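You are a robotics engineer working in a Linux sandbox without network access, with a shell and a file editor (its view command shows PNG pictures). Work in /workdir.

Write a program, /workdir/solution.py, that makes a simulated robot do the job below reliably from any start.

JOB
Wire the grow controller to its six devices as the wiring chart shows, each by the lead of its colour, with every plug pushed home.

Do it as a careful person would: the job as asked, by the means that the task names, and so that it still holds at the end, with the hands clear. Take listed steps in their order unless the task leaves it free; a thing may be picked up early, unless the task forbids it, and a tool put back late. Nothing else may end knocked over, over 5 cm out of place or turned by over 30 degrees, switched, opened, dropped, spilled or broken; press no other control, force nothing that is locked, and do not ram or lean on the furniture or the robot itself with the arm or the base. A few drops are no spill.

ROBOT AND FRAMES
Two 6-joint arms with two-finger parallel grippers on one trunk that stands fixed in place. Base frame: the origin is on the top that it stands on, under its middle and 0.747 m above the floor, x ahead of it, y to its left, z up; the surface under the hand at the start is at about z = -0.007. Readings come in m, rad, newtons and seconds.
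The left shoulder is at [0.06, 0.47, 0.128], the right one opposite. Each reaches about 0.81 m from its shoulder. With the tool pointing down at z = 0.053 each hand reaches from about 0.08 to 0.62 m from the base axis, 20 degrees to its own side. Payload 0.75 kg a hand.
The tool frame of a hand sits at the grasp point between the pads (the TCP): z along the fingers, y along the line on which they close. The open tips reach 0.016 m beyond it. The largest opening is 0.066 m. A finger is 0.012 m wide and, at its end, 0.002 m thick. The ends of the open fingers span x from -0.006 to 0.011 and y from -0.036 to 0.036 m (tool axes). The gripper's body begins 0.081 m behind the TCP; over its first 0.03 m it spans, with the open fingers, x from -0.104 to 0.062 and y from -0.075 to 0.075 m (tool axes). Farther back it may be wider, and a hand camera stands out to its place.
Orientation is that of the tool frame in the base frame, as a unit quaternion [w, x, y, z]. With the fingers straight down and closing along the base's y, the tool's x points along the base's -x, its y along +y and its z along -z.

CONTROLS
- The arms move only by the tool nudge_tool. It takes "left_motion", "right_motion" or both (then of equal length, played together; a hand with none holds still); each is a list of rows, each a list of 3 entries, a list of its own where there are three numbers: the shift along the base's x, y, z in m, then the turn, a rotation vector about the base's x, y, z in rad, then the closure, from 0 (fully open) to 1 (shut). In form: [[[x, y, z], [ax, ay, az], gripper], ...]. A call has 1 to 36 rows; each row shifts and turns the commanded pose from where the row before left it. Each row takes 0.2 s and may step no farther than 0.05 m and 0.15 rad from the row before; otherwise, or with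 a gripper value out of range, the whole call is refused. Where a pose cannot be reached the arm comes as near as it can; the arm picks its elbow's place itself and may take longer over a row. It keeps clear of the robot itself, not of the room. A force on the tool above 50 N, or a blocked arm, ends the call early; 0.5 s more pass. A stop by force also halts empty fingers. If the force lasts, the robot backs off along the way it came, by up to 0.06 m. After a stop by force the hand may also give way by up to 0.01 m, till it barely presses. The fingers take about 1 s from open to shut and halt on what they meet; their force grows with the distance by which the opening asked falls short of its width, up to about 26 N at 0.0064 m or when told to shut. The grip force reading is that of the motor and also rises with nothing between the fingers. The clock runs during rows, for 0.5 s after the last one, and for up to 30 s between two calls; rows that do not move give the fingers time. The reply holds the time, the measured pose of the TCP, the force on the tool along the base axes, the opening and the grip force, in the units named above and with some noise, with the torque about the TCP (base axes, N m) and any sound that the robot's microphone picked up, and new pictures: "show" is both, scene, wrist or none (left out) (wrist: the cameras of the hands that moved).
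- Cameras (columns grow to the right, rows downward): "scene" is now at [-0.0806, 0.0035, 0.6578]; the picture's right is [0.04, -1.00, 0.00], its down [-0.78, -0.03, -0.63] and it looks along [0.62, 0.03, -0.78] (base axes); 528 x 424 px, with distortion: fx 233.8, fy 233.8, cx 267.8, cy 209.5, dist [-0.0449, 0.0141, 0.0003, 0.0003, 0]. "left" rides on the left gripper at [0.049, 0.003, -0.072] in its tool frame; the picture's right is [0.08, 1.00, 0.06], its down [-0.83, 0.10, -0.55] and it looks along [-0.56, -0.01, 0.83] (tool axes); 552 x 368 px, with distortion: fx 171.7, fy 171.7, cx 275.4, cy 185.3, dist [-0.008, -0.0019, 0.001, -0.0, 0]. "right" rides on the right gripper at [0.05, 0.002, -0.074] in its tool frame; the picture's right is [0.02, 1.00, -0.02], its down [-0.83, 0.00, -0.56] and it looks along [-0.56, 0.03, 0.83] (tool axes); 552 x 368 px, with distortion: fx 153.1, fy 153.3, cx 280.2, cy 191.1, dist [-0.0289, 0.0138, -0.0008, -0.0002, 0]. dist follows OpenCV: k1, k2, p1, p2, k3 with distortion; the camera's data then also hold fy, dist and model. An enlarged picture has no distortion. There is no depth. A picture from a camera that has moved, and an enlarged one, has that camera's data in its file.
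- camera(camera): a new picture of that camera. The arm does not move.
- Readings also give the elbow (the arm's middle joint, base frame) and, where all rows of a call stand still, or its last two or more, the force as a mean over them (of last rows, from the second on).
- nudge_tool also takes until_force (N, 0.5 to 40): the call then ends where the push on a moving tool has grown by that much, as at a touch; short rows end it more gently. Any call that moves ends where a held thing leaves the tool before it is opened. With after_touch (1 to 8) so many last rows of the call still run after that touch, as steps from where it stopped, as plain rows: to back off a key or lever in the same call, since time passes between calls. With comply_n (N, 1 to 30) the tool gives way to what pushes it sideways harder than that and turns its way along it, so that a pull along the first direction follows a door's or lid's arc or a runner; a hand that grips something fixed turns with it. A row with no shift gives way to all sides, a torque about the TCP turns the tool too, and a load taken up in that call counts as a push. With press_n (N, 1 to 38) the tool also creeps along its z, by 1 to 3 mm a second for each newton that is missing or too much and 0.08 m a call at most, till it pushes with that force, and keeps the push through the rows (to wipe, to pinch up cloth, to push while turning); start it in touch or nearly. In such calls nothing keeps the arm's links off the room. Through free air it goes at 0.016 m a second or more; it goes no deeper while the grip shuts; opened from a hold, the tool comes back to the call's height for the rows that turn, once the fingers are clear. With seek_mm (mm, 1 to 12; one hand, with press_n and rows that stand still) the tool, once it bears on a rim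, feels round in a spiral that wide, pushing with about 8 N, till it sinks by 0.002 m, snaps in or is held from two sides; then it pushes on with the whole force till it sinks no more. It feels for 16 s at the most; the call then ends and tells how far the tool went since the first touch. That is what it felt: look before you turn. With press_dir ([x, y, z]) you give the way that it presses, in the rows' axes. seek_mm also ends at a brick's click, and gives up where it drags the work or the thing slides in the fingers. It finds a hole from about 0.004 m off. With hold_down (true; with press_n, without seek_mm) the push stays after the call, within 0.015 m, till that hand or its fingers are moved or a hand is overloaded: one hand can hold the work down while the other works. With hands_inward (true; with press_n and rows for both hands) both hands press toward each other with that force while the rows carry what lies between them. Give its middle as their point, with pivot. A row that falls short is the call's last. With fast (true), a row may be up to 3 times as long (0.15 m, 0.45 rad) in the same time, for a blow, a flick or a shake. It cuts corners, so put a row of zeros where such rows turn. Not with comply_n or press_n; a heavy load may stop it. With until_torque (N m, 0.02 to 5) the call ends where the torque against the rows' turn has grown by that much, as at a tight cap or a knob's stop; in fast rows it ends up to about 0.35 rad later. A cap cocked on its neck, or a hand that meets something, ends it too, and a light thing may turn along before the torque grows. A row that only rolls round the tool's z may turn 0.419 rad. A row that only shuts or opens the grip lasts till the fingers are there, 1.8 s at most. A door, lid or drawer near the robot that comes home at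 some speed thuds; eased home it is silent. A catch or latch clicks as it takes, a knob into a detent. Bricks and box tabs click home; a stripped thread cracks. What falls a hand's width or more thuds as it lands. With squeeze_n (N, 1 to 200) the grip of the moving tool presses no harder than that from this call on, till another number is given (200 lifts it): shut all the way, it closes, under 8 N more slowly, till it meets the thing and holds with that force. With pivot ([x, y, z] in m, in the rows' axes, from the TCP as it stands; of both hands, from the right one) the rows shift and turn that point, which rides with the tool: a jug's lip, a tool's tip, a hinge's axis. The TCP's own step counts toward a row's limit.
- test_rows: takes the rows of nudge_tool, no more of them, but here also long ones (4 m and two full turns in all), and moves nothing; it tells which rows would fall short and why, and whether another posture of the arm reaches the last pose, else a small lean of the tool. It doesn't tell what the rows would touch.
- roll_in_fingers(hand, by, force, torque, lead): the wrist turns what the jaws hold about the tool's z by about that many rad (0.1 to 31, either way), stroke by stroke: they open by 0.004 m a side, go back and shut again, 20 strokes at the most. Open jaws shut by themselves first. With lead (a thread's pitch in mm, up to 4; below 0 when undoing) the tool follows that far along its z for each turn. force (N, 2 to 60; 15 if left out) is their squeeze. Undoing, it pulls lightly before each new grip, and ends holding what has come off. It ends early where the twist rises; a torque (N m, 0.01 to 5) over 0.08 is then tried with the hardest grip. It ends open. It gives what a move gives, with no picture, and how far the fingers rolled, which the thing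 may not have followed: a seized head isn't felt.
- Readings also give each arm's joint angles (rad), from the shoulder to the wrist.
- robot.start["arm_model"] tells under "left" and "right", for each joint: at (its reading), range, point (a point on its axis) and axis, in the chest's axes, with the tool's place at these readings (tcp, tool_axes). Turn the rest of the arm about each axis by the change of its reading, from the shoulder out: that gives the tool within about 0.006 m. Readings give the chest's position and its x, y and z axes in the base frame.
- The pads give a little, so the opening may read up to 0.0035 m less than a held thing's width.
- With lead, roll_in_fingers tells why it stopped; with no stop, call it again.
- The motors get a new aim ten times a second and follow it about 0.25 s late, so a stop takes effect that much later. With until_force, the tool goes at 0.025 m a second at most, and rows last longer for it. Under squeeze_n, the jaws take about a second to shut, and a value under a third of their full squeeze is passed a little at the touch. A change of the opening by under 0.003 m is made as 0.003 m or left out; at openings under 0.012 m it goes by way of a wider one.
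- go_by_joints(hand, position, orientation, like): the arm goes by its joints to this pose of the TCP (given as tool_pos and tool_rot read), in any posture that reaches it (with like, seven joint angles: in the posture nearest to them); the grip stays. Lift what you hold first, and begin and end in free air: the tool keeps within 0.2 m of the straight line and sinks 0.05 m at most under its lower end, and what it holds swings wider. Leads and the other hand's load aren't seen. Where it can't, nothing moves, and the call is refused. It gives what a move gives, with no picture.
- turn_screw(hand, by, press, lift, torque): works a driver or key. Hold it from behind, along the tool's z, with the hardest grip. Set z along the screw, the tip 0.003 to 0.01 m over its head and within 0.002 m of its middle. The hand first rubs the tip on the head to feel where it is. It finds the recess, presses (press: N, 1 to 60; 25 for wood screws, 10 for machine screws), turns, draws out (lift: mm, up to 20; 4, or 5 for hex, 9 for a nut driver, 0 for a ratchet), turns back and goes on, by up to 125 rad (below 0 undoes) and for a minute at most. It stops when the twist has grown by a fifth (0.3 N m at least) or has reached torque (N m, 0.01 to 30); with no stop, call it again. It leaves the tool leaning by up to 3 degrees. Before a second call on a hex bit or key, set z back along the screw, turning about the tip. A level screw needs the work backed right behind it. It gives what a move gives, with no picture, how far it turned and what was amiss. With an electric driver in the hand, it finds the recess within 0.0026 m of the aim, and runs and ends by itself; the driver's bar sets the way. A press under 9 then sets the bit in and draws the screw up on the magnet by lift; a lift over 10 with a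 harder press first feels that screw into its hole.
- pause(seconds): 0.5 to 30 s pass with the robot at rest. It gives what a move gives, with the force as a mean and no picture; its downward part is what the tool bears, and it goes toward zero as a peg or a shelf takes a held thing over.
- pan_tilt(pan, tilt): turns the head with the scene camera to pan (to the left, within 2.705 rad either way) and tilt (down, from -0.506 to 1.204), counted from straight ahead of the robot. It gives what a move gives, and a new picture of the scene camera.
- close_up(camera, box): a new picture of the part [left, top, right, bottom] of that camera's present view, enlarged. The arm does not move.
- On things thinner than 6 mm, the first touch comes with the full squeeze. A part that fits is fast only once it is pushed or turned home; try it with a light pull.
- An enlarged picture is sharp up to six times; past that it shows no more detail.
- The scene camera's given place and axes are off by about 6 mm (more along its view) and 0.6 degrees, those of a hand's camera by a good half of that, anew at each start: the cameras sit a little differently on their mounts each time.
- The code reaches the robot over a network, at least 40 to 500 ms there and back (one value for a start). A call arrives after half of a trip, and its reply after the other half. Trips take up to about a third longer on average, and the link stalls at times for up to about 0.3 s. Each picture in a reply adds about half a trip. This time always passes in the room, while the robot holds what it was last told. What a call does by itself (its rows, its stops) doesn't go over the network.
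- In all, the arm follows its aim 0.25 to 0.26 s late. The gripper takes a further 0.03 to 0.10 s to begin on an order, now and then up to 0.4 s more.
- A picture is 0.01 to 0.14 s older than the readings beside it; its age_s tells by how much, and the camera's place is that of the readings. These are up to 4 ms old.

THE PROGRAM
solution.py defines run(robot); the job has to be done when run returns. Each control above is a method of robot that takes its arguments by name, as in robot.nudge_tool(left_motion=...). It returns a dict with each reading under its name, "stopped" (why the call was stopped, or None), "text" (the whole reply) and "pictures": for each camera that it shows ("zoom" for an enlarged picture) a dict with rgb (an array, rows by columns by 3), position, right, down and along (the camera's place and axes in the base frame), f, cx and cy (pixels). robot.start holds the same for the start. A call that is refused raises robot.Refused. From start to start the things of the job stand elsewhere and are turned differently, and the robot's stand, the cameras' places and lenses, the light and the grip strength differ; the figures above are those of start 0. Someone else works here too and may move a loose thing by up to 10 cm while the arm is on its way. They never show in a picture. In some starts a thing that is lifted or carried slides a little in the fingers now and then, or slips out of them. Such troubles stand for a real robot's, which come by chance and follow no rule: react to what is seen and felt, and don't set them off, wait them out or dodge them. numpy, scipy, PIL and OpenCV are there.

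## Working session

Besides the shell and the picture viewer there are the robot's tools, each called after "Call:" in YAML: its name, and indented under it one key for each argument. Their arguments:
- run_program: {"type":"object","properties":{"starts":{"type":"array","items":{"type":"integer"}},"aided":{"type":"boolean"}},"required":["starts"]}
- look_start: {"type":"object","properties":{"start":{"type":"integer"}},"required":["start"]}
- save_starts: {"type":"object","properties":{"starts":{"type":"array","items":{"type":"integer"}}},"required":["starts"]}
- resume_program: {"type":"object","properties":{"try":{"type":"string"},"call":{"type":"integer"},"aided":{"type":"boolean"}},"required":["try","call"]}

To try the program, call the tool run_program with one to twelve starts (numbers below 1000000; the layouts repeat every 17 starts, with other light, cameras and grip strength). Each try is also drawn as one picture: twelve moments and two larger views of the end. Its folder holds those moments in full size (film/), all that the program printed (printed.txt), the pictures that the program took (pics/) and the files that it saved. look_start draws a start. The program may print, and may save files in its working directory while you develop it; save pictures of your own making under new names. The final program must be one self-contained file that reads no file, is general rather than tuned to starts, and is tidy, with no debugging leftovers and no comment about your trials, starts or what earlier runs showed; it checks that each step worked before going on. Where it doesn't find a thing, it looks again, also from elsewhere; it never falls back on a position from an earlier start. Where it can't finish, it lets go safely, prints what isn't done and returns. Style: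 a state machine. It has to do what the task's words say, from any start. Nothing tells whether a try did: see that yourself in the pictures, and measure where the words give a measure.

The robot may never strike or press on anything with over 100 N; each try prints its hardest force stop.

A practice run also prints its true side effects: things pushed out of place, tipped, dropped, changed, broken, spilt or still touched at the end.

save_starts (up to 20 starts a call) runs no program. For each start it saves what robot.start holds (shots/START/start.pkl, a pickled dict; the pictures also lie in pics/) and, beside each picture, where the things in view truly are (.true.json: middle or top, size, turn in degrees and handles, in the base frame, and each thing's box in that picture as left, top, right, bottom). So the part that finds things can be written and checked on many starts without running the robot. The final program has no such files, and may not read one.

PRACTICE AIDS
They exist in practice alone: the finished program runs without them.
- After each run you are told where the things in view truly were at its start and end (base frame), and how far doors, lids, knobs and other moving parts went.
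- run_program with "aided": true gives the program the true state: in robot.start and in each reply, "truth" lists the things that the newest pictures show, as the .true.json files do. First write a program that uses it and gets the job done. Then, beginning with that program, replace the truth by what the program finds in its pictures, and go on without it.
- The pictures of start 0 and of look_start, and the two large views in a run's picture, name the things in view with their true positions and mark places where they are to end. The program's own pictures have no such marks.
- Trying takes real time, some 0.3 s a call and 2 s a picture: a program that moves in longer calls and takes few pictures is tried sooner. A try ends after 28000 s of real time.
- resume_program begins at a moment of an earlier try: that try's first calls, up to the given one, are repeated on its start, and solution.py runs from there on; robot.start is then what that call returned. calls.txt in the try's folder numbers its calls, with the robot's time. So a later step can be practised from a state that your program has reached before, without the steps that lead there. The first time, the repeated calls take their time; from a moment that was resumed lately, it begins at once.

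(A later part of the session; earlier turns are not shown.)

```bash
cd /workdir && sed -n 1,330p src/70_job.py
```

```text
# ---------------------------------------------------------------- the job

HEAD_TILT = 0.92
TRAVEL_HEIGHT = 0.1                     # of the empty tool over the sockets
CARRY_HEIGHT = 0.045                    # of the tool with a plug
HOVER_HEIGHT = 0.05                     # over a grasp, for the last look
PLUG_GRIP, CABLE_GRIP = 0.0055, 0.003   # openings that hold a plug firmly and a cable lightly
SURE_SCORE = 0.62                       # from which on what looks like a plug is one
MAX_SETBACKS = 12                       # for one lead
MAX_REPEATS = 4                         # of a search, or of a step that has no alternative
MAX_ROUNDS = 80                         # of looking and grasping
AIMS = np.array([(0, 0), (0, 0), (0, 1.4), (0, -1.4), (1.4, 0), (-1.4, 0), (0, 2.8), (0, -2.8)]) * MM

# The state that takes over where one has not worked.
FALLBACKS = {"survey": "survey", "calibrate": "survey", "choose": "choose", "approach": "let_go",
             "draw": "let_go", "pick": "put_back", "regrip": "let_go", "carry": "lay_down",
             "enter": "back_off", "press_home": "back_off", "back_off": "let_go",
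             "lay_down": "put_back", "put_back": "let_go", "let_go": "shake_off",
             "shake_off": "let_go"}


def straight(*forces):
    """Pushes on a plug, each a force and the plug's lean in pitch and yaw."""
    return [(force, (0, 0)) for force in forces]


def rocking(force, degrees):
    return [(force, degrees * DEG * np.array(way)) for way in ((0, 1), (0, -1), (1, 0), (-1, 0))]


class Job:
    """The state machine: each state is a method that returns the name of the next one."""

    def __init__(self, robot):
        self.head = Head(robot)
        self.arms = [Arm(robot, "left"), Arm(robot, "right")]
        self.calibration = self.wiring = None
        self.plugged = {}               # for each socket with a plug in it, how far that stands out
        self.home = set()               # the sockets whose plugs have snapped home
        self.troubles, self.rounds = Counter(), 0
        self.setbacks, self.clearings, self.searches = Counter(), Counter(), Counter()
        self.touches, self.failed_holds = [], []
        self.planner = self.order = self.grasp = None
        self.taken = self.held = None   # the plug in the tool frame: as gripped, and as last seen
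        self.only_clearing = False

    @property
    def rack(self):
        return self.calibration.rack

    @property
    def arm(self):
        return self.grasp.arm

    @property
    def colour(self):
        return self.grasp.lead.colour

    @property
    def table(self):
        return np.median(self.touches or [self.rack.centre[2] - SOCKET_HEIGHT])

    def above(self, place, height):
        """A place over another, at least so high over the sockets and well before the rack."""
        inward, left, up = self.rack.local(place)
        return self.rack.point(max(-inward, 0.06), left, max(up, height))

    def park(self, arm):
        """Takes the hand up and aside, out of the head's view and the other arm's way."""
        (place, axes), spot = arm.pose, np.array([0.30, arm.sign * 0.37, 0.28])
        if self.calibration and self.rack.local(place)[2] < TRAVEL_HEIGHT - 0.03:
            arm.move_near([place + 0.03 * UP, self.above(place, TRAVEL_HEIGHT)], axes, stride=0.025)
        if np.linalg.norm(place - spot) > 0.04:
            arm.move(spot, hand_axes(0, 0))

    # ---- finding the rack

    def survey(self):
        for arm in self.arms:
            self.park(arm)
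        for pan in np.roll((0.0, 0.15, -0.15), self.troubles["calibrate"]):
            self.head.aim(float(pan), HEAD_TILT)
            if self.find_rack(turn(UP * pan) @ [0.38, 0.0, SOCKET_HEIGHT - 0.003]):
                return "calibrate"
        raise Trouble("the sockets or the chart were not found")

    def find_rack(self, around):
        head = self.head
        row = find_port_row([head.look(around + [0, y, 0], 0.25) for y in (0.09, -0.09)], around)
        if row is None:
            return False
        along = unit(row[0] - row[-1])
        views = [head.look(row.mean(0) + left * along, 0.2) for left in (0.25, 0.0, -0.25)]
        found = find_sockets(views, row)
        if found is None:
            return False
        self.calibration = Calibration(head, self.arms, *found)
        for view in views:
            self.calibration.sight(head, view, 2 * MM)
        chart = head.look(chart_grid(self.rack, 0.01).mean((0, 1)), 0.45)
        self.wiring = read_chart(chart, self.rack)
        return self.wiring is not None

    def calibrate(self):
        for arm in self.arms:
            self.sight_fingers(arm)
            self.sight_controller(arm)
            self.sight_sockets(arm)
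            if self.calibration.solve() > 3:
                raise Trouble(f"the {arm.side} arm's calibration does not fit")
            self.park(arm)
        return "choose"

    def viewpoint(self, arm, left, heading, low):
        """A pose from which the hand's camera shows the sockets round a point of the front."""
        axes = hand_axes(self.rack.heading + heading, WORK_TILT if low else 30 * DEG)
        if low:
            return self.rack.point(0.06, left, 0.03), axes
        sight = 0.24 * unit(np.array([-0.2, 0.0, 1.0]))
        return self.rack.point(0, left, 0) - axes @ (arm.mount_place + sight), axes

    def sight_fingers(self, arm):
        arm.move_near([self.rack.point(0.14, arm.sign * 0.15, 0.09)], hand_axes(self.rack.heading, 0))
        views = []
        for opening in (0.02, 0.045):
            arm.grip(opening)
            views.append(arm.look(arm.pose[0], 0.5))
        arm.open_to(FULL_OPENING)
        locate_camera(arm, views)

    def sight_controller(self, arm):
        """Finds the controller's row anywhere in the hand's view, and then its holes closely."""
        calibration = self.calibration
        for left in (0.02, 0.06, -0.03):
            place, axes = self.viewpoint(arm, arm.sign * left, 0, low=False)
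            arm.move_near([place], axes)
            view = arm.look(self.rack.centre, 0.65)
            row = find_port_row([view], self.rack.centre)
            if row is not None:
                calibration.add(arm, view, dict(enumerate(row)))
                calibration.solve()
                calibration.sightings.pop()
                calibration.sight(arm, arm.correct(view), 4 * MM)
                return
        raise Trouble(f"the {arm.side} camera does not find the controller")

    def sight_sockets(self, arm):
        for left, heading, low in ((0.08, 0.7, False), (0.08, -0.7, False), (0.2, 0.0, False),
                                   (0.29, 0.0, True), (0.12, 0.0, True), (0.0, 0.0, True)):
            pose = self.viewpoint(arm, arm.sign * left, arm.sign * heading, low)
            if reachable(arm, self.rack, *pose, gap=0.015):
                arm.move(*pose)
                view = arm.look(self.rack.point(0, arm.sign * left, 0), 0.7)
                self.calibration.sight(arm, view, 8 * MM)
                self.calibration.solve()

    # ---- seeing how things stand

    def spots(self):
        """The places on the table where a lying plug's middle may be."""
        rack = self.rack
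        origin = np.r_[rack.centre[:2], self.table + BODY_RADIUS * rack.scale]
        return plane_grid(origin, -rack.inward, rack.left, (BOARD_LIP + BODY_RADIUS, 0.42),
                          (-0.56, 0.56), 2 * MM).reshape(-1, 3)

    def look_over_table(self):
        for arm in self.arms:
            self.park(arm)
        tiles = [((-0.035, 0.17), (left - 0.165, left + 0.165)) for left in (0.31, 0, -0.31)]
        tiles += [((0.2, 0.38), (left - 0.24, left + 0.24)) for left in (0.23, -0.23)]
        views = [self.head.cover([self.rack.point(*corner, -SOCKET_HEIGHT) for corner in product(*tile)])
                 for tile in tiles]
        return Sight(views, self.spots(), self.rack.scale)

    def look_from_hand(self, arm, point, half_width, radius=0.1):
        view, spots = arm.look(point, half_width), self.spots()
        spots = spots[np.linalg.norm((spots - point)[:, :2], axis=1) < radius]
        sight = Sight([view], spots[~hidden_by_hand(arm, view, spots, 2 * MM)], self.rack.scale)
        if not sight.parts:
            raise Trouble(f"the {arm.side} camera does not show the table")
        return sight

    def search_views(self):
        """What the hands' cameras show from high over the table, one part after another."""
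        for left, arm in product((0.13, 0.33), self.arms):
            middle = self.rack.point(0.15, arm.sign * left, -SOCKET_HEIGHT)
            arm.move_near([middle + 0.18 * UP], hand_axes(self.rack.heading, 0))
            sight = self.look_from_hand(arm, middle, 1.0, 0.3)
            self.park(arm)
            yield sight

    def find_leads(self, overview):
        """The leads as they lie, and the colours still sought. The hands look where the head fails."""
        leads = {}
        for sight in chain([overview], self.search_views()):
            for colour in self.wiring.keys() - leads.keys():
                lead = find_lead(sight, self.rack, colour, self.wiring[colour], self.plugged)
                needed = SURE_SCORE - 0.04 * self.searches[colour]
                if lead and max(plug.score for plug in lead.plugs) > needed:
                    leads[colour] = lead
            missing = [colour for colour in self.wiring
                       if colour not in leads and self.searches[colour] < MAX_REPEATS]
            if not missing:
                break
        self.searches.update(missing)
        return [leads[colour] for colour in self.wiring if colour in leads], missing

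    def inspect(self, sight):
        """Notes the plugs that have left their sockets or come loose in them."""
        shifts = {}
        for colour, sockets in self.wiring.items():
            for socket in self.plugged.keys() & sockets:
                before = self.plugged.pop(socket)
                now = sight.stand_out(seated_plug(self.rack, colour, socket))
                shifts[socket] = np.inf if now is None else now - before
                if now is not None:
                    self.plugged[socket] = now
        pops = sum(arm.heard.pop("pop", 0) for arm in self.arms)
        for rank, socket in enumerate(sorted(self.home, key=shifts.get, reverse=True)):
            if rank < pops or shifts[socket] > 1.8 * MM:
                self.home.remove(socket)

    def choose(self):
        """Sees how all leads lie, and plans the next grasp."""
        self.grasp, self.rounds = None, self.rounds + 1
        if self.rounds > MAX_ROUNDS:
            return None
        sight = self.look_over_table()
        self.inspect(sight)
        leads, missing = self.find_leads(sight)
        self.planner = Planner(self.arms, self.rack, sight, leads, self.failed_holds)
        to_do = [lead for lead in leads
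                 if not self.home.issuperset(lead.sockets) and self.setbacks[lead.colour] < MAX_SETBACKS]
        if not to_do:
            return "choose" if missing else None
        self.order = self.planner.order(to_do, self.setbacks)
        lead = self.order[0]
        for socket in (self.plugged.keys() - self.home) & set(lead.sockets):
            self.grasp = self.planner.grasp_in_socket(lead, socket, self.plugged[socket])
            return "regrip"
        self.grasp, self.only_clearing = self.planner.next_grasp(self.order, self.clearings[lead.colour] < 4)
        if self.grasp is None:
            self.setbacks[lead.colour] += 3
            raise Trouble(f"the {lead.colour} lead is out of reach")
        self.clearings[lead.colour] += self.only_clearing
        return "approach"

    # ---- taking a lead

    def approach(self):
        """Looks at the lead from close by, as it may have been moved, and sets the grasp right."""
        grasp, arm = self.grasp, self.arm
        arm.open_to(0.04)
        hover = grasp.place + HOVER_HEIGHT * UP
        arm.move_near([self.above(hover, TRAVEL_HEIGHT), hover], grasp.axes)
        sight = self.look_from_hand(arm, grasp.hold, 0.7)
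        if grasp.draw is None:
            plug = sight.find_again(grasp.plug)
            if plug is not None:
                self.grasp = grasp.following(plug)
                return "pick"
        else:
            shift = sight.cable_shift(grasp.lead, grasp.hold)
            if shift is not None:
                self.grasp = replace(grasp, place=grasp.place + shift)
                return "draw"
        raise Trouble(f"the {self.colour} lead is not where it was seen")

    def set_fingers_down(self):
        """Lowers the open fingers round the lead; tells the height at which they met the table."""
        grasp, arm = self.grasp, self.arm
        arm.open_to(grasp.opening)
        arm.move_near([grasp.place + 0.035 * UP], grasp.axes, stride=0.01)
        arm.move(grasp.place + 0.017 * UP, grasp.axes, stride=0.005)
        arm.move(grasp.place - 2 * MM * UP, grasp.axes, stride=0.005, trust=0)
        return self.table + arm.pose[0][2] - grasp.place[2]

    def draw(self):
        """Pulls a plug by its cable to where the fingers can get at it."""
        self.set_fingers_down()
        self.arm.grip(CABLE_GRIP)
        start = self.arm.pose[0] + 8 * MM * UP
        self.arm.move_near([start, start + self.grasp.draw], self.grasp.axes, stride=0.012)
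        self.setbacks[self.colour] += 1
        self.failed_holds.append(self.grasp.hold)
        return "let_go"

    @property
    def holds_plug(self):
        return -3.5 * MM < self.arm.opening - 2 * BODY_RADIUS * self.rack.scale < 0

    def take_hold(self):
        plug, arm = self.grasp.plug, self.arm
        arm.grip(PLUG_GRIP)
        if not self.holds_plug:
            arm.grip(PLUG_GRIP)
        if not self.holds_plug:
            raise Trouble(f"the fingers did not get the {self.colour} plug alone")
        arm.heard.pop("snap", 0)
        place, axes = arm.pose
        self.held = self.taken = replace(plug, middle=(plug.middle - place) @ axes * [1, 0, 1],
                                         axis=unit(plug.axis @ axes * [1, 0, 1]))

    def pick(self):
        touch = self.set_fingers_down()
        self.take_hold()
        self.touches.append(touch)
        self.setbacks[self.colour] += not (self.grasp.direct or self.only_clearing)
        place = self.arm.pose[0]
        self.arm.move_near([place + 0.03 * UP, self.above(place, CARRY_HEIGHT)], self.grasp.axes, stride=0.02)
        return "carry" if self.grasp.direct and not self.only_clearing else "lay_down"

    def regrip(self):
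        """Takes hold of a plug that is in its socket but not home."""
        grasp, arm = self.grasp, self.arm
        self.setbacks[self.colour] += 1
        arm.open_to(grasp.opening)
        hover = grasp.place - 0.03 * grasp.axes[:, 2]
        arm.move_near([self.above(hover, TRAVEL_HEIGHT), hover], grasp.axes)
        arm.move(grasp.place, grasp.axes, stride=0.005, trust=0)
        self.take_hold()
        return "press_home"

    # ---- plugging in

    def see_held(self):
        """Measures how the plug sits in the fingers, and checks that it has not slipped."""
        arm, (place, axes) = self.arm, self.arm.pose
        if not self.holds_plug:
            raise Trouble(f"the {self.colour} plug has slipped")
```

```bash
cd /workdir && sed -n 331,700p src/70_job.py; cat dev/e_job.py dev/build.sh
```

```text
        view, maps, _ = self.look_from_hand(arm, place + axes @ self.taken.middle, 0.42).parts[0]
        place, axes = arm.pose
        fit = partial(fit_plug, view, maps[self.colour])
        expected = replace(self.taken, middle=place + axes @ self.taken.middle, axis=axes @ self.taken.axis)
        near, far = fit(expected, HELD_DOUBT), fit(fit(expected, SLIPPED_DOUBT), HELD_DOUBT)
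        plug = far if far.score > near.score + 0.12 else near
        self.held = replace(plug, middle=(plug.middle - place) @ axes, axis=plug.axis @ axes)
        if plug is far:
            raise Trouble(f"the {self.colour} plug has slid in the fingers")
        return view

    @property
    def pin_length(self):
        return PIN_LENGTHS[HOLE_RADII.index(self.calibration.radii[self.grasp.socket])] * self.rack.scale

    def tip_in_hand(self):
        return self.held.along(BODY_HALF) + self.pin_length * self.held.axis

    def tip(self):
        place, axes = self.arm.pose
        return place + axes @ self.tip_in_hand()

    def tip_from_socket(self):
        """Where the plug's tip is: inward of, left of and above its socket's mouth."""
        return (self.tip() - self.rack.sockets[self.grasp.socket]) @ self.rack.axes

    def level_hold(self):
        """The hand's axes that hold the plug level and point it at the rack."""
        x, y, z = self.held.axis
        return hand_axes(self.rack.heading - y, np.arctan2(z, -x))

    def move_tip(self, offsets, **options):
        """Takes the plug's tip through places (inward, left, up) of its socket."""
        axes = self.level_hold()
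        places = self.rack.sockets[self.grasp.socket] + np.array(offsets) @ self.rack.axes.T
        self.arm.move(places - axes @ self.tip_in_hand(), axes, **options)

    def carry(self):
        self.move_tip([(-0.035, 0, 0.03)], stride=0.025)
        self.see_held()
        self.move_tip([(-0.028, 0, 0), (-0.014, 0, 0)], stride=0.007)
        self.calibration.sight(self.arm, self.see_held(), 4 * MM, [self.grasp.socket])
        self.calibration.solve()
        return "enter"

    def push(self, force, lean=None):
        """Pushes the plug along its socket, leaning it so in pitch and yaw, or else as it stands."""
        axes = self.arm.pose[1] if lean is None else turn(self.rack.axes @ [0, *lean]) @ self.level_hold()
        on_pin = self.tip() - self.pin_length / 3 * self.rack.inward
        return self.arm.push(on_pin, self.rack.inward, force, axes)

    def push_until(self, pushes, done):
        """Goes through pushes till the pin's depth is done, or a snap is heard; tells whether."""
        limit = np.inf
        for force, lean in pushes:
            if self.arm.heard["snap"]:
                return True
            if self.push(np.clip(force, -limit, limit), lean):
                limit = min(limit, abs(force)) - 2
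            if done(self.tip_from_socket()[0]):
                return True
        return self.arm.heard["snap"] > 0

    def enter(self):
        """Runs the pin into the socket's mouth, trying round it if it stays on the rim."""
        def inside(depth):
            return depth > 4 * MM

        for aim in AIMS:
            for trust in (1.0, 0.5, 0.5):
                self.move_tip([(-0.016, *aim), (-0.004, *aim)], stride=0.003, trust=trust)
                if np.linalg.norm(self.tip_from_socket()[1:] - aim) < 0.7 * MM:
                    break
            self.move_tip([(-0.012, *aim), (0.003, *aim)], stride=0.003, trust=0)
            if (self.push_until(straight(3, 6, 8), inside) or self.tip_from_socket()[0] > 2 * MM
                    and self.push_until(rocking(8, 2), inside)):
                self.plugged[self.grasp.socket] = 1.5 * MM
                return "press_home"
            blocked = self.tip_from_socket()[0] < -2 * MM
            self.push(0)
            if blocked:
                break
        raise Trouble(f"the {self.colour} plug does not find its socket")

    def press_home(self):
        """Pushes ever harder, rocking the plug in case it binds, till it snaps in."""
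        pushes = (straight(8, 10, 12, 14) + rocking(14, 2) + straight(17) + rocking(17, 4)
                  + straight(20, 23, 26))
        self.push_until(pushes, lambda depth: depth > self.pin_length + 5 * MM)
        if not self.arm.heard.pop("snap", 0):
            self.push(0)
            raise Trouble(f"the {self.colour} plug does not go home")
        self.push(13)
        self.push(0)
        self.plugged[self.grasp.socket] = 1.5 * MM
        self.home.add(self.grasp.socket)
        return "let_go"

    def back_off(self):
        """Draws the plug out of the socket's mouth."""
        pulls = straight(-4, -8) + rocking(-8, 2) + rocking(-13, 4)
        free = self.push_until(pulls, lambda depth: depth < 0)
        self.push(0)
        self.arm.heard.pop("pop", 0)
        if self.arm.heard["snap"]:
            return "press_home"
        if not free:
            raise Trouble(f"the {self.colour} plug sticks in its socket")
        self.plugged.pop(self.grasp.socket, None)
        place, axes = self.arm.pose
        self.arm.move_near([place - 0.02 * self.rack.inward], axes, stride=0.01)
        return "lay_down"

    # ---- putting down

    def lower_onto(self, place, axes):
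        over = [self.above(spot, CARRY_HEIGHT) for spot in (self.arm.pose[0], place)]
        self.arm.move_near([*over, place + 0.015 * UP], axes, stride=0.02)
        self.arm.move(place, axes, stride=0.005, trust=0)
        return "let_go"

    def lay_down(self):
        """Lays the plug on a clear patch, pointing at the rack, where it can be taken later."""
        for spot in self.planner.resting_places(self.grasp, self.order)[:1500]:
            there = self.grasp.following(replace(self.grasp.plug, middle=spot, axis=self.rack.inward))
            if reachable(self.arm, self.rack, there.place, there.axes, 0.01):
                sunk = max(there.axes[2] @ (self.taken.middle - self.held.middle), 0)
                return self.lower_onto(there.place + sunk * UP, there.axes)
        raise Trouble(f"there is no room to lay the {self.colour} plug down")

    def put_back(self):
        return self.lower_onto(self.grasp.place + 2 * MM * UP, self.grasp.axes)

    def let_go(self):
        self.held = None
        self.arm.grip(max(self.arm.opening + 0.01, 0.02))
        self.park(self.arm)
        return "choose"

    def shake_off(self):
        """Gives way to a cable that has caught on the fingers, and opens them wide."""
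        place, axes = self.arm.pose
        slack = min(0.03, place[2] - self.table - 0.03)
        self.arm.move_near([place - slack * UP], axes, stride=0.01, trust=0)
        self.arm.grip(0.04)
        return "let_go"

    # ---- troubles and the end

    def recover(self, state):
        """Counts a setback, and tells the state that goes on after one that has not worked."""
        self.troubles[state] += 1
        if state in ("survey", "calibrate", "let_go") and self.troubles[state] > MAX_REPEATS:
            return None
        if self.grasp is None:
            return FALLBACKS[state]
        self.setbacks[self.colour] += 1
        self.failed_holds.append(self.grasp.hold)
        needs_plug = FALLBACKS[state] in ("back_off", "lay_down", "put_back")
        if needs_plug and not (self.held and self.arm.opening > PLUG_GRIP + MM):
            return "let_go"
        return FALLBACKS[state]

    def report(self):
        if self.wiring is None:
            print("Not done: no lead is plugged in")
        for colour, sockets in (self.wiring or {}).items():
            for socket, where in zip(sockets, ("the controller", "its device")):
                if socket not in self.home:
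                    print(f"Not done: the {colour} lead is not home in {where}")


def run(robot):
    job, state = Job(robot), "survey"
    while state:
        try:
            state = getattr(job, state)()
        except (Trouble, robot.Refused) as trouble:
            print(trouble)
            state = job.recover(state)
    job.report()
# ---- instrumented job
VERBOSE=False
def f1(v): return '('+' '.join('%.1f'%x for x in np.ravel(v))+')'
def hstr(h): return 'held mid %s tilt %.1f yaw %.1f sc %.2f'%(f1(h.middle/MM),np.arctan2(h.axis[2],-h.axis[0])/DEG,h.axis[1]/DEG,h.score)
def gstr(j):
    g=j.grasp;l=j.rack.local(g.plug.middle)/MM
    return '%s %s%d>%d (%.0f %.0f) h%.0f c%.1f%s%s | off %.0f open %.0f tilt %.0f roll %.0f sc %.2f order %s'%(g.arm.side[0].upper(),j.colour[:3],g.end,g.socket,-l[0],l[1],wrap(g.plug.heading-j.rack.heading)/DEG,g.cost,' CLEAR'*j.only_clearing+' VIA'*(g.draw is None and not g.direct),'' if g.draw is None else ' DRAW',
        (g.hold-g.plug.middle)@g.plug.axis/MM,g.opening/MM,np.arcsin(-g.axes[2,0])/DEG,np.arcsin(g.axes[2,1])/DEG,g.plug.score,','.join(l.colour[:3] for l in j.order))
def _ov(out,j): keep('overview',views=[p[0] for p in out.parts],rack=j.rack,table=j.table,seated=list(j.plugged),home=list(j.home),arms=[copy.copy(a) for a in j.arms],failed=list(j.failed_holds),setbacks=dict(j.setbacks));KEEP['ov']=LOG[-1]
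wrapf(Job,'look_over_table',_ov)
def _lh(out,j,arm,point,hw,*a):
    if j.grasp is None: dbg('SEARCH',arm.side,Spy.n);keep('search',view=out.parts[0][0]);return
    keep('snap',name='%s %s'%(STATE,j.colour),view=out.parts[0][0],arm=copy.copy(arm),rack=j.rack,table=j.table,held=j.held,plug=j.grasp.plug,socket=j.grasp.socket,seated=list(j.plugged),taken=j.taken,truth=[t for t in Spy.truth if j.colour in t['name']]);KEEP['snap']=LOG[-1]
wrapf(Job,'look_from_hand',_lh)
_see=Job.see_held;_fp=fit_plug
def _sh(j):
    global fit_plug
    fits=[]
    def fit_plug(*a): fits.append(_fp(*a));return fits[-1]
    try: return _see(j)
    finally:
        fit_plug=_fp
        if fits: KEEP['snap']['fit']=j.held;dbg('   ',hstr(j.held),'near %.2f far %.2f d%.1f'%(fits[0].score,fits[-1].score,np.linalg.norm(fits[0].middle-fits[-1].middle)/MM),'w %.1f'%(j.arm.opening/MM),'tip',f1(j.tip_from_socket()/MM))
Job.see_held=_sh
wrapf(Job,'move_tip',lambda o,j,offs,**k:STATE=='enter' and dbg('    to',f1(np.array(offs[-1])/MM),'tip',f1(j.tip_from_socket()/MM)))
_push=Job.push
def _pu(j,f,lean=None):
    slack=(j.grasp.socket+int(j.head.view.f))%2 and isinstance(lean,tuple) and 0<f<=14 and AB
    out=_push(j,f,None if slack else lean)
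    a=turn_between(j.level_hold(),j.arm.pose[1])@j.rack.axes/DEG
    dbg('    push','%.0f'%f,'tip',f1(j.tip_from_socket()/MM),'F %.0f'%np.linalg.norm(Spy.last[j.arm.side+'_wrist_force']),'w %.1f'%(j.arm.opening/MM),'ang',f1(a[1:]),'slack' if slack else 'rock' if isinstance(lean,np.ndarray) else '','snap'*('snap' in str(Spy.last.get('heard'))))
    keep('push',force=f,pose=j.arm.pose,socket=j.grasp.socket,rack=j.rack,tip=j.tip_from_socket());return out
Job.push=_pu
AB=True
import copy
def main(robot):
    global STATE
    job,STATE=Job(robot),'survey';troubles=steps=0
    while STATE:
        was=STATE;n=Spy.n;before=set(job.home)
        try: STATE=getattr(job,STATE)();x=''
        except (Trouble,robot.Refused) as t: STATE=job.recover(STATE);x='TROUBLE %s'%str(t)[:150];troubles+=1
        if was=='choose':
            if job.planner: KEEP['ov'].update(leads=job.planner.leads,grasp=job.grasp and replace(job.grasp,arm=None))
            if before-job.home: dbg('UNSEATED',before-job.home)
        if STATE in('approach','regrip'): x=gstr(job)
        if was=='approach' and not x: KEEP['snap']['found']=job.grasp.plug;x='moved %s sc %.2f'%(f1((job.grasp.plug.middle-KEEP['snap']['plug'].middle)@job.rack.axes/MM),job.grasp.plug.score)
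        if was in('pick','draw'): x+=' w%.1f'%(job.arm.opening/MM-14*job.rack.scale*(was=='pick'))
        if was=='pick' and job.held: x+=' touch %.1f table %.1f '%(job.touches[-1]/MM,job.table/MM)+hstr(job.held)
        if was=='lay_down' and not x: x=f1(job.rack.local(job.arm.pose[0])[:2]/MM*[-1,1]);KEEP['ov']['rest']=job.arm.pose[0]
        dbg('%d-%d %.0fs %s>%s'%(n+1,Spy.n,Spy.last['time'],was,STATE),x)
        steps+=1
        if STATE in('approach','regrip') and (troubles>=14 or Spy.n>900) or steps>500: break
    job.report();print('home',len(job.home),'troubles',troubles,'calls',Spy.n);dbg('HOME',len(job.home),'out',{k:round(v/MM,1) for k,v in sorted(job.plugged.items())})
#!/bin/bash
# usage: dev/build.sh [experiment.py]   (no argument: the clean final program)
cd /workdir
if [ -n "$1" ]; then cat src/*.py dev/harness.py "$1" > solution.py; else cat src/*.py > solution.py; fi
python -c "import ast;ast.parse(open('solution.py').read())" && wc -l solution.py
```

```bash
cd /workdir && python dev/sum.py 024_start55 | cut -c1-220 | head -120
```

```text
== 024_start55 L4 HOME 10 calls 788 real 2311 sim 1526.8 picks 31 clear 7 snaps 10
185 R bla0>5 (68 -265) h27 c0.1: w-1.5...>...>...>.>~~~ 12N/7.7
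241 R bla1>9 (69 -250) h-50 c0.1: w-1.2.>~~~ 14N/8.4!
303 R gre1>11 (50 -202) h-37 c0.1: w-1.2.> 14N/12.6!
351 L whi1>10 (156 86) h48 c3.5 DRAW: w3.5
383 L blu0>7 (142 70) h-32 c0.4: w-1.5..>~~~~~~~~ !STOP !press_home@417 blue plug does not go home~~~~~~~~ back_off lay(122 226)
456 L blu1>0 (143 285) h44 c0.1: w-1.2.>~ 8N/6.8!
484 L blu0>7 (124 250) h49 c1.8: w-1.5.>.>~ 14N/8.4
555 L yel1>2 (165 179) h-22 c0.1: w-0.5 !STOP !carry@564 left arm was stopped: stop !STOP !lay_down@566 left arm was stopped: stop put_back
576 L yel1>2 (161 171) h-19 c1.6: w-1.5...>~ 8N/7.3!
```

```bash
cd /workdir && cat dev/common.py dev/t_plan.py dev/hd.py dev/ov.py dev/snaps.py dev/harness.py
```

```text
import sys,glob,json,pickle,os,time;os.system('rm -f /workdir/dev/m.png');sys.path.insert(0,'/workdir/dev')
for _f in sorted(glob.glob('/workdir/src/*.py')): exec(compile(open(_f).read(),_f,'exec'))
from mont import mont
np.set_printoptions(precision=2,suppress=True,linewidth=200)
def loadview(f):
    c=json.load(open(f[:-4]+'.json'));c['rgb']=cv2.imread(f)[...,::-1].copy();return View(c)
def truth0(s):
    seen={}
    for c in('scene','left','right'):
        for t in json.load(open(f'/workdir/shots/{s}/pics/000_{c}.true.json'))['things']:
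            if 'plug' in t['name']:seen[tuple(t['centre'])]=t
    return list(seen.values())
def table_z(s): return float(np.median([t['foot_top_z'][0] for t in truth0(s%17)]))
def u8(im): return np.ascontiguousarray(np.clip(im,0,255).astype(np.uint8)[...,::-1]) if im.ndim==3 else cv2.cvtColor(np.clip(im,0,255).astype(np.uint8),8)
def show(ims,cols=3,labels=None,name='m'): cv2.imwrite(f'/workdir/dev/{name}.png',mont(ims,cols,labels))
def revive(o):
    if isinstance(o,dict):
        if '__class__' in o:
            x=object.__new__(globals()[o['__class__']]);x.__dict__.update({k:revive(v) for k,v in o.items() if k!='__class__'})
            if o['__class__']=='Calibration': x.sightings=[([y for y in x.eyes if getattr(y,'side',0)==getattr(e,'side',0)][0],*r) for e,*r in x.sightings]
            return x
        return {k:revive(v) for k,v in o.items()}
    if isinstance(o,list): return [revive(v) for v in o]
    return o
def loadlog(d,tag=None): return [revive(e) for e in pickle.load(open(d+'/log.pkl','rb')) if tag is None or e['tag']==tag]
class Play: pass
WIRING=dict(red=(1,6),blue=(0,7),yellow=(2,8),white=(3,10),green=(4,11),black=(5,9))
BGR=dict(red=(0,255,255),blue=(0,200,255),yellow=(255,0,0),white=(200,0,200),green=(255,0,255),black=(0,255,0))
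def table_spots(rack,table):
    o=np.r_[rack.centre[:2],table+BODY_RADIUS*rack.scale]
    return plane_grid(o,-rack.inward,rack.left,(BOARD_LIP+BODY_RADIUS,.42),(-.56,.56),2*MM).reshape(-1,3)
def draw_top(views,rack,table,leads=(),st=1.2*MM,half=.46,depth=.30,grasp=None,marks=()):
    g=plane_grid(np.r_[rack.centre[:2],table+.003],-rack.inward,-rack.left,(-.045,depth),(-half,half),st);im=u8(mosaic(views,g)[0]);eye=views[0].place
    def px(p,flat=False):
        if not flat: p=eye+(p-eye)*(table+.003-eye[2])/(p[2]-eye[2])
        l=rack.local(p);return (int((half-l[1])/st+.5),int((.045-l[0])/st+.5))
    for L in leads:
        for x in L.course: cv2.circle(im,px(x),1,BGR[L.colour],-1)
        for k,p in enumerate(L.plugs):
            cv2.line(im,px(p.along(-.013)),px(p.along(.013)),BGR[L.colour],2 if p.score else 1)
            if not L.seated[k]: cv2.putText(im,'LR'[k] if p.score else 'lr'[k]+'?',px(p.along(.03)),0,.4,(0,0,0),1)
    if grasp:
        for s in(-1,1): cv2.line(im,*[px(grasp.place+grasp.axes@(FINGER_END+[x,s*(grasp.opening/2+.001),0])) for x in(-.005,.005)],(255,255,255),2)
    for m in marks: cv2.circle(im,px(m),5,(0,0,255),1)
    return im
from common import *
# re-plan on logged overviews: t_plan.py 019_43 ...
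for d in sys.argv[1:]:
    for e in loadlog('/workdir/runs/'+d.replace('_','_start'),'overview'):
        if not e.get('grasp'): continue
        rack=Rack(e['rack'].shape);S=Sight(e['views'],table_spots(rack,e['table']),rack.scale);t=time.time()
        P=Planner(e['arms'],rack,S,e['leads'],[]);o=e['grasp']
        lead=[l for l in e['leads'] if l.colour==o.lead.colour][0];g=P.best_grasp(lead,o.end)
        f=lambda g:'c%.1f %s tilt%.0f roll%.0f off%.0f'%(g.cost,'DRAW'*(g.draw is not None),np.arcsin(-g.axes[2,0])/DEG,np.arcsin(g.axes[2,1])/DEG,(g.hold-g.plug.middle)@g.plug.axis/MM)
        if g is None or f(o)!=f(g) or not g.direct: print(d,e['call'],lead.colour,o.socket,'old',f(o),'| new',g and(g.arm.side,f(g),g.direct),'%.1fs'%(time.time()-t))
from common import *
# hd.py RUN.. -> /tmp/hd.pkl : one record per pick: hover snap, carry snaps, final tip
out=[]
for d in [g for a in sys.argv[1:] for g in sorted(glob.glob('/workdir/runs/%s*'%a))]:
    if not os.path.exists(d+'/log.pkl'): continue
    cur=None
    for e in pickle.load(open(d+'/log.pkl','rb')):
        if e['tag']=='snap':
            e=revive(e)
            if e['name'].startswith('approach'): cur=dict(run=d[14:].replace('start',''),hover=e,held=[],pushes=[],snap=None);out.append(cur)
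            elif cur: cur['held'].append(e)
        elif e['tag']=='push' and cur: cur['pushes'].append((e['force'],e['tip'],e['pose']))
        elif e['tag']=='call' and cur and e['r'].get('heard')=='snap': cur['snap']=len(cur['pushes'])
def plain(o):
    if isinstance(o,dict): return {k:plain(v) for k,v in o.items()}
    if isinstance(o,(list,tuple)): return [plain(v) for v in o]
    if hasattr(o,'__dict__'): return {'__class__':type(o).__name__,**{k:plain(v) for k,v in o.__dict__.items() if k!='robot'}}
    return o
pickle.dump(plain(out),open('/tmp/hd.pkl','wb'));print(len(out),sum(len(r['held']) for r in out))
from common import *
# ov.py RUN:calls RUN:calls.. [mm/px]   overviews nearest to the calls (or a..b range), with the planned grasp; -t draws traced leads
ims=[];lab=[];st=next((float(a) for a in sys.argv[1:] if a[0].isdigit() and ':' not in a),1.6)
for a in [a for a in sys.argv[1:] if ':' in a]:
    r,sel=a.split(':');r=r.replace('_','_start');L=loadlog('/workdir/runs/'+r,'overview')
    if '..' in sel: lo,hi=map(int,sel.split('..'));L=[e for e in L if lo<=e['call']<=hi]
    else: L=[min(L,key=lambda e:abs(e['call']-int(c))) for c in sel.split(',')]
    for e in L:
        ims.append(draw_top(e['views'],e['rack'],e['table'],e.get('leads',()) if '-t' in sys.argv else (),st*MM,.42,.29,e.get('grasp'),[e['rest']] if 'rest' in e else ()));lab.append('%s %d'%(r[9:],e['call']))
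show(ims,max(1,int(1700/ims[0].shape[1])),lab)
from common import *
# snaps.py RUN_S:call,call,.. ... [scale]   (wrist views, with fitted outline)
sc=next((float(a) for a in sys.argv[1:] if ':' not in a),.6);ims=[];lab=[]
for a in [a for a in sys.argv[1:] if ':' in a]:
    r,calls=a.split(':');L=loadlog('/workdir/runs/'+r.replace('_','_start'),'snap')
    for e in [min(L,key=lambda e:abs(e['call']-int(c))) for c in calls.split(',')]:
        v=e['view'];im=u8(v.rgb);p=e.get('plug')
        if e.get('fit'): place,axes=e['arm'].pose;h=e['fit'];p=replace(h,middle=place+axes@h.middle,axis=axes@h.axis)
        for q,col in((p,(255,0,255)),(e.get('found'),(0,255,0))):
            for x in v.project(q.outline(v.place,0))[0] if q else(): cv2.circle(im,tuple(int(k*16) for k in x),22,col,-1,cv2.LINE_AA,4)
        ims.append(cv2.resize(im,None,fx=sc,fy=sc,interpolation=cv2.INTER_AREA)[::-1,::-1]);lab.append('%s %d %s'%(r[4:],e['call'],e['name']))
show(ims,int(1700/(552*sc)),lab)

# ======== dev harness (not part of the final program)
import pickle, sys, time, traceback
np.set_printoptions(precision=2, suppress=True, linewidth=220)
LOG=[];KEEP={}
def dbg(*a): print(*a,file=_logf);_logf.flush()
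def keep(tag,**kw): LOG.append(dict(tag=tag,call=Spy.n,**kw))
class Spy:
    n=0;last=None;truth={}
    def __init__(s,robot): s._r=robot;s.start=robot.start;s.Refused=robot.Refused;s.note(robot.start)
    def note(s,r):
        t=r.get('truth')
        if t: Spy.truth=[x for x in (t['things'] if isinstance(t,dict) else t) if 'plug' in x['name']]
    def __getattr__(s,name):
        f=getattr(s._r,name)
        def g(**kw):
            t=time.time();r=f(**kw);Spy.n+=1;s.note(r)
            if 'time' in r: Spy.last=r
            LOG.append(dict(tag='call',call=Spy.n,name=name,kw=kw,dt=time.time()-t,r={k:v for k,v in r.items() if k!='pictures'}))
            if r['stopped']: dbg('  [%d] STOP'%Spy.n,r['stopped'])
            for l in r['text'].split('\n'):
                if 'sound' in l.lower() or 'heard' in l.lower(): dbg('  [%d]'%Spy.n,l[:200])
            return r
        return g
def wrapf(owner,name,after):
    f=owner[name] if isinstance(owner,dict) else getattr(owner,name)
    def g(*a,**kw):
        out=f(*a,**kw);after(out,*a,**kw);return out
    if isinstance(owner,dict): owner[name]=g
    else: setattr(owner,name,g)
def _mv(out,arm,place,axes=None,**kw):
    place=np.reshape(place,(-1,3))[-1];e=(arm.pose[0]-place)/MM;keep('move',side=arm.side,q=arm.joints,cmd=arm.command,err=e,kw=kw)
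    if VERBOSE: dbg('  [%d] move'%Spy.n,arm.side,np.round(place/MM),'err',np.round(e,1),'w %.1f'%(arm.opening/MM))
VERBOSE=True
wrapf(Arm,'move',_mv)
def _sv(out,c):
    if not VERBOSE: return
    m=np.linalg.norm(c.misses(c.state),axis=1);e=c.sightings[-1][0]
    dbg('solve n',len(m),c.sightings[-1][2],'med %.2f max %.1f'%(out,m.max()),np.degrees(e.error[:9]),e.error[9:]/MM,'rack',c.rack.centre/MM)
wrapf(Calibration,'solve',_sv)
_lc=locate_camera
def locate_camera(arm,views):
    m=arm.mount_place.copy();keep('fingers',side=arm.side,views=views,mount=m);_lc(arm,views);dbg('camera',arm.side,m/MM,'shift',(arm.mount_place-m)/MM)
def run(robot):
    global _logf
    _logf=open('log.txt','w');t=time.time();LOG.clear();Spy.n=0
    try:
        import signal
        def late(*a): raise TimeoutError('watchdog')
        signal.signal(signal.SIGALRM,late);signal.alarm(3000)
    except Exception as e: dbg('no watchdog',e)
    try: main(Spy(robot))
    except Exception: dbg(traceback.format_exc());print('EXC',traceback.format_exc()[-300:])
    finally:
        dbg('calls',Spy.n,'real %.0f'%(time.time()-t),'sim',Spy.last and Spy.last['time'])
        def plain(o):
            if isinstance(o,dict): return {k:plain(v) for k,v in o.items()}
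            if isinstance(o,(list,tuple)): return [plain(v) for v in o]
            if hasattr(o,'__dict__'): return {'__class__':type(o).__name__,**{k:plain(v) for k,v in o.__dict__.items() if k!='robot'}}
            return o
        pickle.dump(plain(LOG),open('log.pkl','wb'))
```

```bash
cd /workdir && python dev/sum.py 024_start55 -a | cut -c1-200 | head -60; tail -30 runs/024_start55/log.txt | cut -c1-200
```

```text
== 024_start55 L4 HOME 10 calls 788 real 2311 sim 1526.8 picks 31 clear 7 snaps 10
56 L yel1>2 (94 187) h-28 c0.1 CLEAR: w-1.5 lay(126 189)
73 L yel0>8 (83 256) h9 c0.1 CLEAR: w-1.5 lay(120 267)
90 L red1>1 (34 82) h-9 c0.1: w-1.2..>~ 12N/8.5
121 L red0>6 (64 164) h37 c0.1: w-1.2..> 12N/8.1
151 R gre1>11 (47 -162) h41 c0.3 CLEAR: w-1.5 lay(62 -206)
168 L blu1>0 (107 -66) h-25 c0.3 CLEAR: w-1.5 lay(91 -4)
185 R bla0>5 (68 -265) h27 c0.1: w-1.5...>...>...>.>~~~ 12N/7.7
241 R bla1>9 (69 -250) h-50 c0.1: w-1.2.>~~~ 14N/8.4!
275 L gre0>4 (76 -112) h28 c0.1: w-1.5.> 12N/13.2
303 R gre1>11 (50 -202) h-37 c0.1: w-1.2.> 14N/12.6!
334 L blu0>7 (86 -22) h-20 c0.3 CLEAR: w-1.2 lay(157 172)
351 L whi1>10 (156 86) h48 c3.5 DRAW: w3.5
366 L yel1>2 (126 195) h-20 c0.2 CLEAR: w-1.5 lay(180 202)
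383 L blu0>7 (142 70) h-32 c0.4: w-1.5..>~~~~~~~~ !STOP !press_home@417 blue plug does not go home~~~~~~~~ back_off lay(122 226)
439 L whi1>10 (178 71) h50 c4.7 VIA: w-1.2 lay(148 21)
456 L blu1>0 (143 285) h44 c0.1: w-1.2.>~ 8N/6.8!
484 L blu0>7 (124 250) h49 c1.8: w-1.5.>.>~ 14N/8.4
521 L whi1>10 (144 21) h4 c2.1 VIA: w-1.2 lay(138 15)
538 L whi0>3 (158 92) h20 c0.4 CLEAR: w-1.2 lay(198 76)
555 L yel1>2 (165 179) h-22 c0.1: w-0.5 !STOP !carry@564 left arm was stopped: stop !STOP !lay_down@566 left arm was stopped: stop put_back
576 L yel1>2 (161 171) h-19 c1.6: w-1.5...>~ 8N/7.3!
606 L yel0>8 (128 203) h93 c0.2: w-1.2.> 12N/8.5
635 L whi1>10 (169 23) h5 c2.5 VIA: w-1.5 lay(164 15)
652 L whi1>10 (167 16) h6 c2.5 VIA: w-1.5 lay(166 15)
669 L whi1>10 (169 17) h7 c2.5 VIA: w-1.5 lay(164 17)
686 L whi1>10 (168 19) h8 c2.5 VIA: w-1.2 lay(164 16)
703 L whi1>10 (166 18) h8 c2.5 VIA: w-1.2 lay(160 15)
720 L whi1>10 (164 17) h8 c2.5 VIA: w-1.2 lay(158 15)
737 L whi1>10 (163 17) h8 c2.5 VIA: w-1.5 lay(157 15)
754 L whi1>10 (161 16) h5 c2.5 VIA: w-1.5 lay(159 16)
771 L whi1>10 (162 17) h6 c2.5 VIA: w-1.5 lay(159 15)
788 :
694-695 1352s lay_down>let_go (164.9 16.5)
696-698 1359s let_go>choose 
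699-703 1359s choose>approach L whi1>10 (166 18) h8 c2.5 VIA | off -1 open 23 tilt -0 roll 0 sc 0.90 order whi
704-705 1369s approach>pick moved (-0.3 0.2 -0.0) sc 0.85
706-710 1379s pick>lay_down  w-1.2 touch -4.6 table -4.8 held mid (3.4 -0.0 9.2) tilt 0.1 yaw 0.0 sc 0.85
711-712 1385s lay_down>let_go (160.2 15.6)
713-715 1393s let_go>choose 
716-720 1393s choose>approach L whi1>10 (164 17) h8 c2.5 VIA | off -1 open 23 tilt -0 roll 0 sc 0.88 order whi
721-722 1402s approach>pick moved (-0.3 -0.1 -0.0) sc 0.86
723-727 1413s pick>lay_down  w-1.2 touch -4.7 table -4.7 held mid (3.7 0.0 9.1) tilt 0.2 yaw 0.0 sc 0.86
728-729 1418s lay_down>let_go (158.8 15.2)
730-732 1426s let_go>choose 
733-737 1426s choose>approach L whi1>10 (163 17) h8 c2.5 VIA | off -1 open 23 tilt -0 roll 0 sc 0.87 order whi
738-739 1436s approach>pick moved (-0.2 0.0 -0.0) sc 0.88
740-744 1447s pick>lay_down  w-1.5 touch -4.5 table -4.7 held mid (4.1 0.0 9.3) tilt 0.4 yaw 0.0 sc 0.88
745-746 1452s lay_down>let_go (157.2 15.5)
747-749 1460s let_go>choose 
750-754 1460s choose>approach L whi1>10 (161 16) h5 c2.5 VIA | off -1 open 23 tilt -0 roll 0 sc 0.89 order whi
755-756 1470s approach>pick moved (-0.3 -0.1 -0.0) sc 0.86
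757-761 1480s pick>lay_down  w-1.5 touch -4.5 table -4.7 held mid (3.0 0.0 9.2) tilt 0.0 yaw -0.0 sc 0.86
762-763 1486s lay_down>let_go (159.2 16.3)
764-766 1494s let_go>choose 
767-771 1494s choose>approach L whi1>10 (162 17) h6 c2.5 VIA | off -1 open 23 tilt -0 roll 0 sc 0.90 order whi
772-773 1503s approach>pick moved (-0.3 0.1 -0.0) sc 0.89
774-778 1514s pick>lay_down  w-1.5 touch -4.6 table -4.7 held mid (3.1 0.0 9.1) tilt 0.1 yaw -0.0 sc 0.89
779-780 1519s lay_down>let_go (159.0 15.5)
781-783 1527s let_go>choose 
784-788 1527s choose>None 
HOME 10 out {0: np.float64(0.3), 1: np.float64(-0.5), 2: np.float64(0.3), 4: np.float64(0.5), 5: np.float64(0.1), 6: np.float64(-1.8), 7: np.float64(1.4), 8: np.float64(0.1), 9: np.float64(1.9), 11: n
calls 788 real 2311 sim 1526.8
```

```bash
cd /workdir && python dev/ov.py 024_55:439,521,635 024_56:377,394,410 -t && python dev/sum.py 024_start56 -a | cut -c1-200
```

```text
== 024_start56 L5 HOME 11 calls 642 real 1760 sim 1045.0 picks 28 clear 2 snaps 12
54 R blu1>0 (87 -96) h-37 c0.1 CLEAR: w-1.5 lay(138 -26)
71 R gre0>4 (100 -118) h-16 c0.1: w-1.5..> 10N/13.1
98 R gre1>11 (108 -160) h-53 c0.1: w-1.1.> 10N/12.5
126 R bla0>5 (110 -220) h-46 c0.1: w-1.5..> 8N/9.1
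154 R bla1>9 (144 -250) h-88 c0.1: w-1.5.> 8N/8.6
180 R whi1>10 (53 55) h-15 c0.1: w-1.5..>.> 10N/12.4
214 R whi0>3 (140 -0) h71 c0.1: w-1.1.> 14N/12.7
242 R red1>1 (87 159) h50 c0.1 CLEAR: w-1.5 lay(61 118)
259 L yel1>2 (96 215) h-52 c2.1 VIA: w-1.1 lay(60 82)
276 L yel0>8 (71 248) h23 c0.1: w-1.5...> 10N/8.2
305 R yel1>2 (59 82) h-20 c0.1: w-1.5...> 8N/8.7
333 L red0>6 (124 212) h45 c0.1: w-1.5...> 10N/9.0
362 L red1>1 (69 148) h-52 c3.2 DRAW: w3.0
377 L red1>1 (93 177) h-55 c3.3 DRAW: w3.3
392 L red1>1 (106 200) h-58 c3.4 DRAW: w2.6
407 L red1>1 (125 229) h-65 c3.4 DRAW: w5.2
422 L red1>1 (134 239) h-73 c3.5 VIA: w-1.5 lay(66 117) !thud@433
439 L red1>1 (45 141) h-52 c2.9 VIA: !approach@441 red not where seen
449 L blu0>7 (120 -27) h-21 c2.2: !pick@456 did not get blue plug alon w-5.2
464 L blu0>7 (120 -27) h-21 c2.7: w-1.1.> 10N/8.4
491 L blu1>0 (135 9) h-76 c0.1: w-1.5...> 8N/8.1
520 L red1>1 (45 140) h-50 c4.9 VIA: !approach@522 red not where seen
530 L red1>1 (45 140) h-50 c5.6 DRAW: !STOP !STOP !pop@538 !draw@538 left arm was stopped: stop w3.7 !UNSEATED {6}
546 L red0>6 (41 314) h-1 c0.1: w-1.5..> 8N/8.4
574 L red1>1 (126 185) h-48 c2.6 VIA: w-1.5 lay(60 119)
591 L red1>1 (50 135) h-57 c4.5 VIA: w-1.1 lay(56 118)
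608 L red1>1 (65 123) h-45 c2.5 VIA: w-1.5 lay(61 119)
625 L red1>1 (65 137) h-45 c3.5 VIA: w-1.1 lay(56 116)
642 :
```

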